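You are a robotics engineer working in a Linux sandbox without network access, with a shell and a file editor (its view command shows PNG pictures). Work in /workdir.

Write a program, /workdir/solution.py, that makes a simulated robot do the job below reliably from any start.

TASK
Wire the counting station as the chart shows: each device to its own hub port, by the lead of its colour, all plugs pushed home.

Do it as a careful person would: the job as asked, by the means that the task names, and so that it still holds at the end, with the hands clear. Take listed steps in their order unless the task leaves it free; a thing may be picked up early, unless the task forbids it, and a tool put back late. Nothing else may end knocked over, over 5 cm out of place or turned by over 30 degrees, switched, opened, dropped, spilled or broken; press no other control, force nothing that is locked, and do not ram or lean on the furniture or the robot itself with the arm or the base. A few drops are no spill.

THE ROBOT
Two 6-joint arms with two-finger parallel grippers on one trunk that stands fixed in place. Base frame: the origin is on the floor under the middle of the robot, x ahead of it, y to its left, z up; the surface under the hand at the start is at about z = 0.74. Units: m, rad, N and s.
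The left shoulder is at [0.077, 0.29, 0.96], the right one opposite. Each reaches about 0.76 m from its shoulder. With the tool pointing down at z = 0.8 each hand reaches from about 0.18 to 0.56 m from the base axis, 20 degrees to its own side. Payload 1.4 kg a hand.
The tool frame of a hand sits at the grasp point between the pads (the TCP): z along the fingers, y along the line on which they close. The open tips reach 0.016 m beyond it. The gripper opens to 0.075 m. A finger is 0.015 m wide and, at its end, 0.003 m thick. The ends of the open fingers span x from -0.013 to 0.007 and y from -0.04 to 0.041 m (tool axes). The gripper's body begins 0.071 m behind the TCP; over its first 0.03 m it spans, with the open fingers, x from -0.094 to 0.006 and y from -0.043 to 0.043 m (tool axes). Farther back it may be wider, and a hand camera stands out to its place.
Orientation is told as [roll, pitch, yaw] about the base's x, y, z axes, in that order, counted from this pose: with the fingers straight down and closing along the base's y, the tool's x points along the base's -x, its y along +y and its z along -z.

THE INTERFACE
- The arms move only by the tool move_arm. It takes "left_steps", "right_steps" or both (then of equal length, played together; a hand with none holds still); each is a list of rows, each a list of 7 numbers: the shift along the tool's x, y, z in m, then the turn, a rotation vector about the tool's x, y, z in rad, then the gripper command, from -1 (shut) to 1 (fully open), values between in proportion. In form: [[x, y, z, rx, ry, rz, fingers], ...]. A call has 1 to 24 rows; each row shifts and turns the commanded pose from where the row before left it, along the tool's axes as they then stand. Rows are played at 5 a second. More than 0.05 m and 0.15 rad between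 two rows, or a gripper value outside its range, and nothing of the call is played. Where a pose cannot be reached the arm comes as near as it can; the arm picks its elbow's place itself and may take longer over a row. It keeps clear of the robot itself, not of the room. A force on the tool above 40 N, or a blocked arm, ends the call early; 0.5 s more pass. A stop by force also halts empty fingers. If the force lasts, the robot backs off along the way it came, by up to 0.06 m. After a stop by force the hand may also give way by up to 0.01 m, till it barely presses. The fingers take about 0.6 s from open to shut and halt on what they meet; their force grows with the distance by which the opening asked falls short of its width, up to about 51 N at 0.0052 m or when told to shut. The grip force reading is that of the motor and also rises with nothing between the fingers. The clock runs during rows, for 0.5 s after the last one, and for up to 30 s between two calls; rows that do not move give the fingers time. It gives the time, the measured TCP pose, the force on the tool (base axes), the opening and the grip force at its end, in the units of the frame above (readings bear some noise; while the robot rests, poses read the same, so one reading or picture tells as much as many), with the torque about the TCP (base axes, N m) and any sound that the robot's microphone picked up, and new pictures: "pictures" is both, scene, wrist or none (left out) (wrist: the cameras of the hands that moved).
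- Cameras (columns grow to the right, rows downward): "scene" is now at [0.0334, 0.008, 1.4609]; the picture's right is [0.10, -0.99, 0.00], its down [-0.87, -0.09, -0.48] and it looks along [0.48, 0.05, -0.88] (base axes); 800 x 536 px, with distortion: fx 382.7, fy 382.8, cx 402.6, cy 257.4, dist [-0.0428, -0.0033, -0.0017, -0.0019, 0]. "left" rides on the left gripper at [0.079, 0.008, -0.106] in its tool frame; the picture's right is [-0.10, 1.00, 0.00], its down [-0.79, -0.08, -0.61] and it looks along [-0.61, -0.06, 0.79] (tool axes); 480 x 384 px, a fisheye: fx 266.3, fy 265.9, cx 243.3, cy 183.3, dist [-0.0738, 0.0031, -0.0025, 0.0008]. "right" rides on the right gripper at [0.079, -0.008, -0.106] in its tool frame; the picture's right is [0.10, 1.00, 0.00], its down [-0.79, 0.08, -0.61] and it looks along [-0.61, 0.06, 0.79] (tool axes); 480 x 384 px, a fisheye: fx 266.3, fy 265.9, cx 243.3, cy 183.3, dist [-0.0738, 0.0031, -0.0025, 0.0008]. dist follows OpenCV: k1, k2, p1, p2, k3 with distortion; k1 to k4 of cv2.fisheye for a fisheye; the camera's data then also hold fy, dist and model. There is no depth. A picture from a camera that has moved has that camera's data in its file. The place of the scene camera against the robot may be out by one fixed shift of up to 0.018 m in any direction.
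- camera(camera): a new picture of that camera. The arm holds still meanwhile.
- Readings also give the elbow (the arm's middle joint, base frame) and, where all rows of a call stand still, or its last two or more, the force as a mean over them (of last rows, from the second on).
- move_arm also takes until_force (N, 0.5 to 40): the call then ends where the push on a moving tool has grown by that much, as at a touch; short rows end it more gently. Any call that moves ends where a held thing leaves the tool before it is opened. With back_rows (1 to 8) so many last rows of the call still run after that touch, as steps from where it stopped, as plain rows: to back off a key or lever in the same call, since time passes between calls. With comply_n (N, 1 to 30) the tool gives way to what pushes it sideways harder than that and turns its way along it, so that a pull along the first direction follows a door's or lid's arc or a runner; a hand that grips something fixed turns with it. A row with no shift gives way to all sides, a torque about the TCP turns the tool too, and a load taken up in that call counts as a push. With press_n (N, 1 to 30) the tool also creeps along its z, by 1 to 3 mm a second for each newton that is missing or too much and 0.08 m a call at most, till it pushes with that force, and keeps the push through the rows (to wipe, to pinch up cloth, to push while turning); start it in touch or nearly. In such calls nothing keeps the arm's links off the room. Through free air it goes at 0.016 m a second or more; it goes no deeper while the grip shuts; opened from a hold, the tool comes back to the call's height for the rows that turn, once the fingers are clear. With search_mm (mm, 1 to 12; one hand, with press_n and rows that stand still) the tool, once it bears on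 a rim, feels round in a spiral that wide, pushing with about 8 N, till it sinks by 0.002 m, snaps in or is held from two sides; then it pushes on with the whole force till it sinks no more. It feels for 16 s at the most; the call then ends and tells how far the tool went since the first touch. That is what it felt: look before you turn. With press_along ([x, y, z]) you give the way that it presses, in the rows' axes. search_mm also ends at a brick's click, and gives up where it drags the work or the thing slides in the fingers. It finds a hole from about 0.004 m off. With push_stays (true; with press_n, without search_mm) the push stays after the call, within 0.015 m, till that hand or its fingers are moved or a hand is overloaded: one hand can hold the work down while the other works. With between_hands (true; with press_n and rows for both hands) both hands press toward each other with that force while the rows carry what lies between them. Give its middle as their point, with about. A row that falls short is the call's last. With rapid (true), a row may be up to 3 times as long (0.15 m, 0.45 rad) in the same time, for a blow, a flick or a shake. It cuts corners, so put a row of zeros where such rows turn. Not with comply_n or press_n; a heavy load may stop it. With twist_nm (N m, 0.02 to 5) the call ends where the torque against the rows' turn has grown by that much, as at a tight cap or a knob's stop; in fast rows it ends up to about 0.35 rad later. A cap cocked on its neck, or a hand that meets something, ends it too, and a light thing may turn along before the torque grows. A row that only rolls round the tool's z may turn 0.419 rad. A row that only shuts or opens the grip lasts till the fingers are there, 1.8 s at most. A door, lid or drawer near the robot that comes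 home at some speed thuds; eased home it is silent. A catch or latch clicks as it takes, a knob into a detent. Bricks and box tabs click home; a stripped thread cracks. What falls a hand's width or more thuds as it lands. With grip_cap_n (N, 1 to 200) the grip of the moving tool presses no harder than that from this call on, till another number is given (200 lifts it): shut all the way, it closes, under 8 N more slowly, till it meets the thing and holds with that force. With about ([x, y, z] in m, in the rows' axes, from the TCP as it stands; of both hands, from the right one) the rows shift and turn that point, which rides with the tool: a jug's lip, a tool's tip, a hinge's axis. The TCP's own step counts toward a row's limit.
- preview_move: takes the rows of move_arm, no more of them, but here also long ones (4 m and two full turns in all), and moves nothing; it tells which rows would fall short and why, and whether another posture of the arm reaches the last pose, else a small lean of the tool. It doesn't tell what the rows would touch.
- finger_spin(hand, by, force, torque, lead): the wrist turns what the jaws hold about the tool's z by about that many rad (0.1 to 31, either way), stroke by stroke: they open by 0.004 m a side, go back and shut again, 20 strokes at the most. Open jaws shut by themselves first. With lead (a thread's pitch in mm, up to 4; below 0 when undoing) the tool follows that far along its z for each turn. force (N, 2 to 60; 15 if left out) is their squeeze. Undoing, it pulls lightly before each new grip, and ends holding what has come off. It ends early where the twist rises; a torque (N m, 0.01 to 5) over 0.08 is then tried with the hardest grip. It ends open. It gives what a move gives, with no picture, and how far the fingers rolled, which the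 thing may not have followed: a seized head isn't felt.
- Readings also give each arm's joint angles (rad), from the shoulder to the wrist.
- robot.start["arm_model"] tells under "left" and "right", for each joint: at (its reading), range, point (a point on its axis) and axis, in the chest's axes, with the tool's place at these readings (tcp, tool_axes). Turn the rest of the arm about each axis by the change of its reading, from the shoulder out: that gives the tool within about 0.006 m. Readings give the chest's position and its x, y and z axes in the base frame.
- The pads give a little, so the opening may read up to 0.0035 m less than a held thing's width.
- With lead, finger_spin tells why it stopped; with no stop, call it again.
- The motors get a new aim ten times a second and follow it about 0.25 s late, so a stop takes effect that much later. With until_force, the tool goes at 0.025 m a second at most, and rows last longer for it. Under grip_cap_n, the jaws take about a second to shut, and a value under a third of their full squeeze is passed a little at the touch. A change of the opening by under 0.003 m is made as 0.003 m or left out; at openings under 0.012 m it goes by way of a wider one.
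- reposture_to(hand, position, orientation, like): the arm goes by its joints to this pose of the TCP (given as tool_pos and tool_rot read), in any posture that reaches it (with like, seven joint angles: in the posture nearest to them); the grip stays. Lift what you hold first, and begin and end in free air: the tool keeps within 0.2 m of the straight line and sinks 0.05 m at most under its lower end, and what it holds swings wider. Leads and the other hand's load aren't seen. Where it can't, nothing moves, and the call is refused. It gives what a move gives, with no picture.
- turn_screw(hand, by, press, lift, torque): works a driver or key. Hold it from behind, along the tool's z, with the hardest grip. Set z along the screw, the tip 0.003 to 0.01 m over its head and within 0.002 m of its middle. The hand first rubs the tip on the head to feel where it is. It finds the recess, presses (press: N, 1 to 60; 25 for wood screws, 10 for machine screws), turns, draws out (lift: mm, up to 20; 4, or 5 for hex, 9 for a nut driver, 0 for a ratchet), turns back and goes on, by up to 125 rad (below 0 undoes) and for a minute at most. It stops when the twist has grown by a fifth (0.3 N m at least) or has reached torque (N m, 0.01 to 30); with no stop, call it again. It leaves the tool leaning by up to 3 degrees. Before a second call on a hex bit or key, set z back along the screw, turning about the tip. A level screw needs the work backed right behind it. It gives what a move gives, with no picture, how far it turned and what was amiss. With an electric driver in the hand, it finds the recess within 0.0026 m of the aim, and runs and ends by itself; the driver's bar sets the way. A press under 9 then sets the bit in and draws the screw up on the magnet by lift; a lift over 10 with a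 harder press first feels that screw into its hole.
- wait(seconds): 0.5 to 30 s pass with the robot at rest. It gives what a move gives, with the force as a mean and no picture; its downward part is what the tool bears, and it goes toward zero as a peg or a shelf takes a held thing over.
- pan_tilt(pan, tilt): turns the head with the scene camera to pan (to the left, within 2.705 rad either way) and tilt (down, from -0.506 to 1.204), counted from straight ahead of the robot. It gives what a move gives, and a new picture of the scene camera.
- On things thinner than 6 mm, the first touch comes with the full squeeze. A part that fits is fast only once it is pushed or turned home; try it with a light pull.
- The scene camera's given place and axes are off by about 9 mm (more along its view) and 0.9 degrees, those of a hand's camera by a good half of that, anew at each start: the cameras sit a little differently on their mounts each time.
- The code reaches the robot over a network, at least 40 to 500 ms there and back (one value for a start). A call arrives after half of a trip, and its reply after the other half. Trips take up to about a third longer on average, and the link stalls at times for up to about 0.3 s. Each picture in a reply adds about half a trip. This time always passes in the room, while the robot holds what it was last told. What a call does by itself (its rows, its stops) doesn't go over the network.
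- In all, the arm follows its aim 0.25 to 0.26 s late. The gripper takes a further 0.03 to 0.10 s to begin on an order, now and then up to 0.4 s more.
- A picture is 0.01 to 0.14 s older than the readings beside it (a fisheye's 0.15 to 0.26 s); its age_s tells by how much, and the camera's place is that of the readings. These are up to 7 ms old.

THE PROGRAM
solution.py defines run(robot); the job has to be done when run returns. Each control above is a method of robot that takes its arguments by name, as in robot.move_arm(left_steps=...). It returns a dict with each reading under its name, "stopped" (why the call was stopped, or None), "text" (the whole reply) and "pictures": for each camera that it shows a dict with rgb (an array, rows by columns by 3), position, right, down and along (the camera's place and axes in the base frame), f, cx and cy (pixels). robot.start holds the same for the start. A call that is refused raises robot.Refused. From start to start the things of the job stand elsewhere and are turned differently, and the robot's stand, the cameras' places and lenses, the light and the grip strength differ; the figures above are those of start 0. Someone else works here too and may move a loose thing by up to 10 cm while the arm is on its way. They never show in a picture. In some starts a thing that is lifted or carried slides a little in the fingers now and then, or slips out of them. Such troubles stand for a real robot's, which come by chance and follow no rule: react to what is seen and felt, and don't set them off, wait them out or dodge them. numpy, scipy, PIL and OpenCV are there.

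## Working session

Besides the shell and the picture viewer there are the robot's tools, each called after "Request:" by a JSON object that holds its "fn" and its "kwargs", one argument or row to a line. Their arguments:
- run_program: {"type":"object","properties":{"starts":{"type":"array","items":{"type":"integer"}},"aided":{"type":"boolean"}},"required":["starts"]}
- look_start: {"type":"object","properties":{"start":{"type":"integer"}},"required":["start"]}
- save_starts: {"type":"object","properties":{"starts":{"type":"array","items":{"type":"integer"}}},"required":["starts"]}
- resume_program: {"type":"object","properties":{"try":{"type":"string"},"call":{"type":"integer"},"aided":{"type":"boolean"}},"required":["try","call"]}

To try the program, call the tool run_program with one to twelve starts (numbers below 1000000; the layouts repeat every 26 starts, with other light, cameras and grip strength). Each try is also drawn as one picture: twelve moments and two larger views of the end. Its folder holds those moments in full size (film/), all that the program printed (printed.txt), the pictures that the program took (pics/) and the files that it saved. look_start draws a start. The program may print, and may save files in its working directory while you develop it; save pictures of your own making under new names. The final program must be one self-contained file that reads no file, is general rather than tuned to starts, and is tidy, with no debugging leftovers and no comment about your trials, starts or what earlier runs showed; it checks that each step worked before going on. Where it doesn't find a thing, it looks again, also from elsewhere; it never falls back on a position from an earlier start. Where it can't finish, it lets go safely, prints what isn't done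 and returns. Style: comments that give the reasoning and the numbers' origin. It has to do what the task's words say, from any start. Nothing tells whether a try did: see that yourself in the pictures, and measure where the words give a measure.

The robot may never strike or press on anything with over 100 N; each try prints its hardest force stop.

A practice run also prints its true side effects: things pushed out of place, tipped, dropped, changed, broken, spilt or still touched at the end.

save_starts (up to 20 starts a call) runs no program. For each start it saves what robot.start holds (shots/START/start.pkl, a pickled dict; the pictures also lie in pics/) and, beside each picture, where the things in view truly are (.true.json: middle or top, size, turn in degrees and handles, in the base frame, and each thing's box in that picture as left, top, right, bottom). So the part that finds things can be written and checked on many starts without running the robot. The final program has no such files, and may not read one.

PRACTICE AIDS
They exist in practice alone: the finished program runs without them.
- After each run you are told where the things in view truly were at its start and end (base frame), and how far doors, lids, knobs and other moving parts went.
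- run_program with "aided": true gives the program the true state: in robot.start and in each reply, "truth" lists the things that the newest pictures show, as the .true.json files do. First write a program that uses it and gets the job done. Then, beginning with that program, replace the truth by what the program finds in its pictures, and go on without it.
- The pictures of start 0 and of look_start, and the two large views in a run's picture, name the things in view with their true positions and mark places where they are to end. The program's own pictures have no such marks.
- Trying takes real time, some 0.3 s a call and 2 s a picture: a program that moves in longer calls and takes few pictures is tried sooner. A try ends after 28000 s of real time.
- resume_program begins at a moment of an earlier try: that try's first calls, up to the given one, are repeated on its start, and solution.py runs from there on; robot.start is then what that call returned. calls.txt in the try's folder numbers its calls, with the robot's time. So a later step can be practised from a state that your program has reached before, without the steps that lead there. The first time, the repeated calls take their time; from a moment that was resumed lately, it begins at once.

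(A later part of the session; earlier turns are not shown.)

View /workdir/runs/059_start629009/film.png

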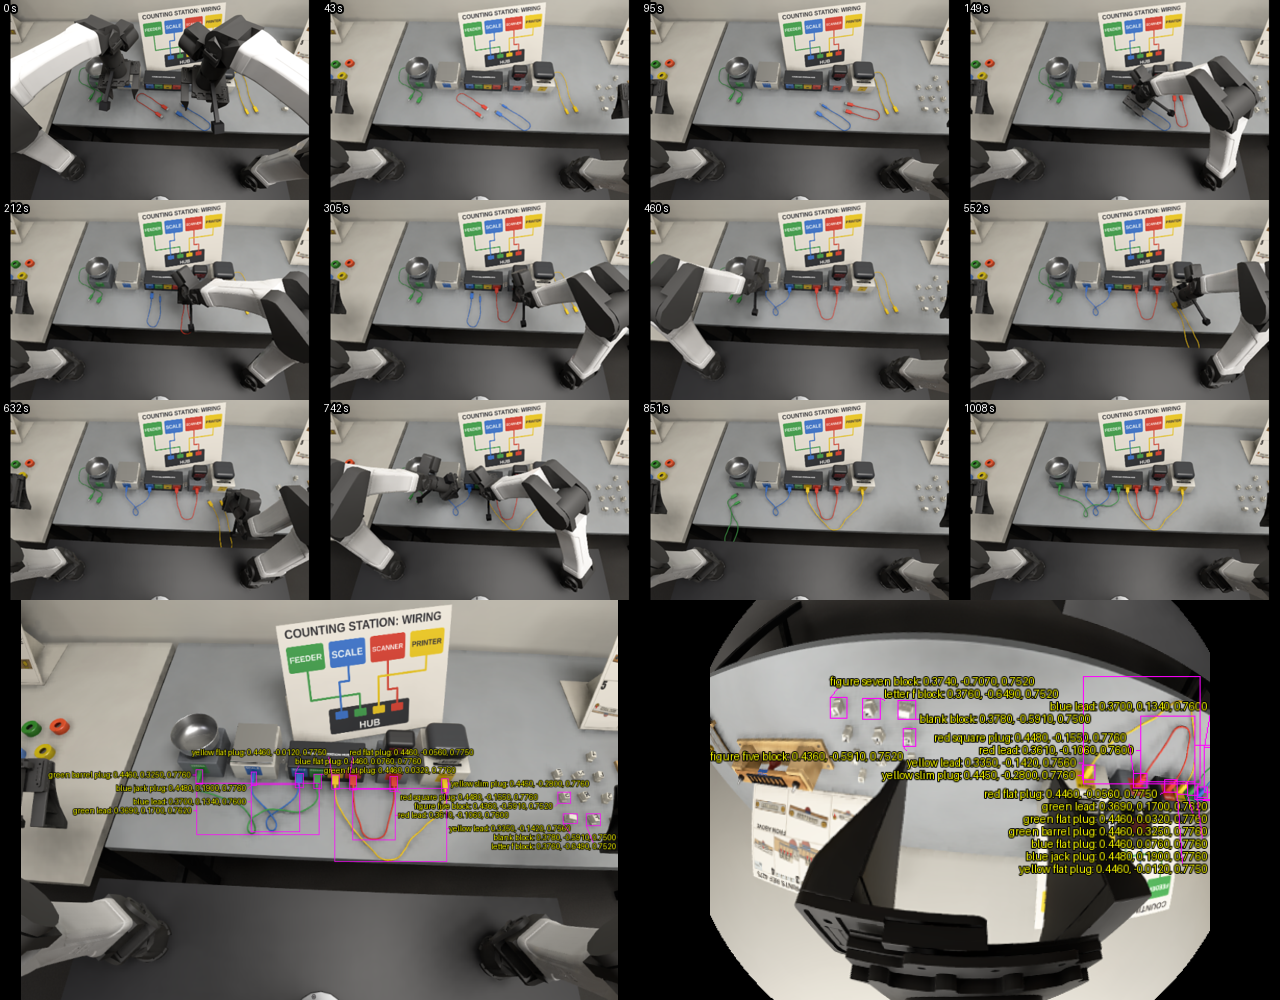

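```bash
cd /workdir; cmp solution.py runs/059_start629009/solution.py && cmp solution.py runs/057_start201/solution.py && echo "same file as tested"; grep -n -i -E "open\(|pickle|imread|imwrite|truth|sys\.|os\.|^import|^from|print\(" solution.py; grep -n -i -E "#.*\b(trial|trials|start [0-9]|layout|earlier run|debug|todo)\b" solution.py; wc -l solution.py; grep -h Setback runs/05[789]_*/printed.txt | sort | uniq -c
```

```text
same file as tested
12:from collections import namedtuple
13:from copy import copy
14:from itertools import permutations, product
16:import cv2
17:import numpy as np
18:from scipy.ndimage import map_coordinates
19:from scipy.spatial import cKDTree
20:from scipy.spatial.transform import Rotation
784:    def footprint(self):
1864:            print("Setback:", trouble)
1910:        print("Not plugged home: " + ", ".join(missing) + "." if missing else "All eight plugs are home.")
1920 solution.py
      2 Setback: from close by, the plugs do not lie side by side
      2 Setback: the fingers do not come down beside the plug
      1 Setback: the plug has tipped in the fingers, which now reach the device before it is home
```

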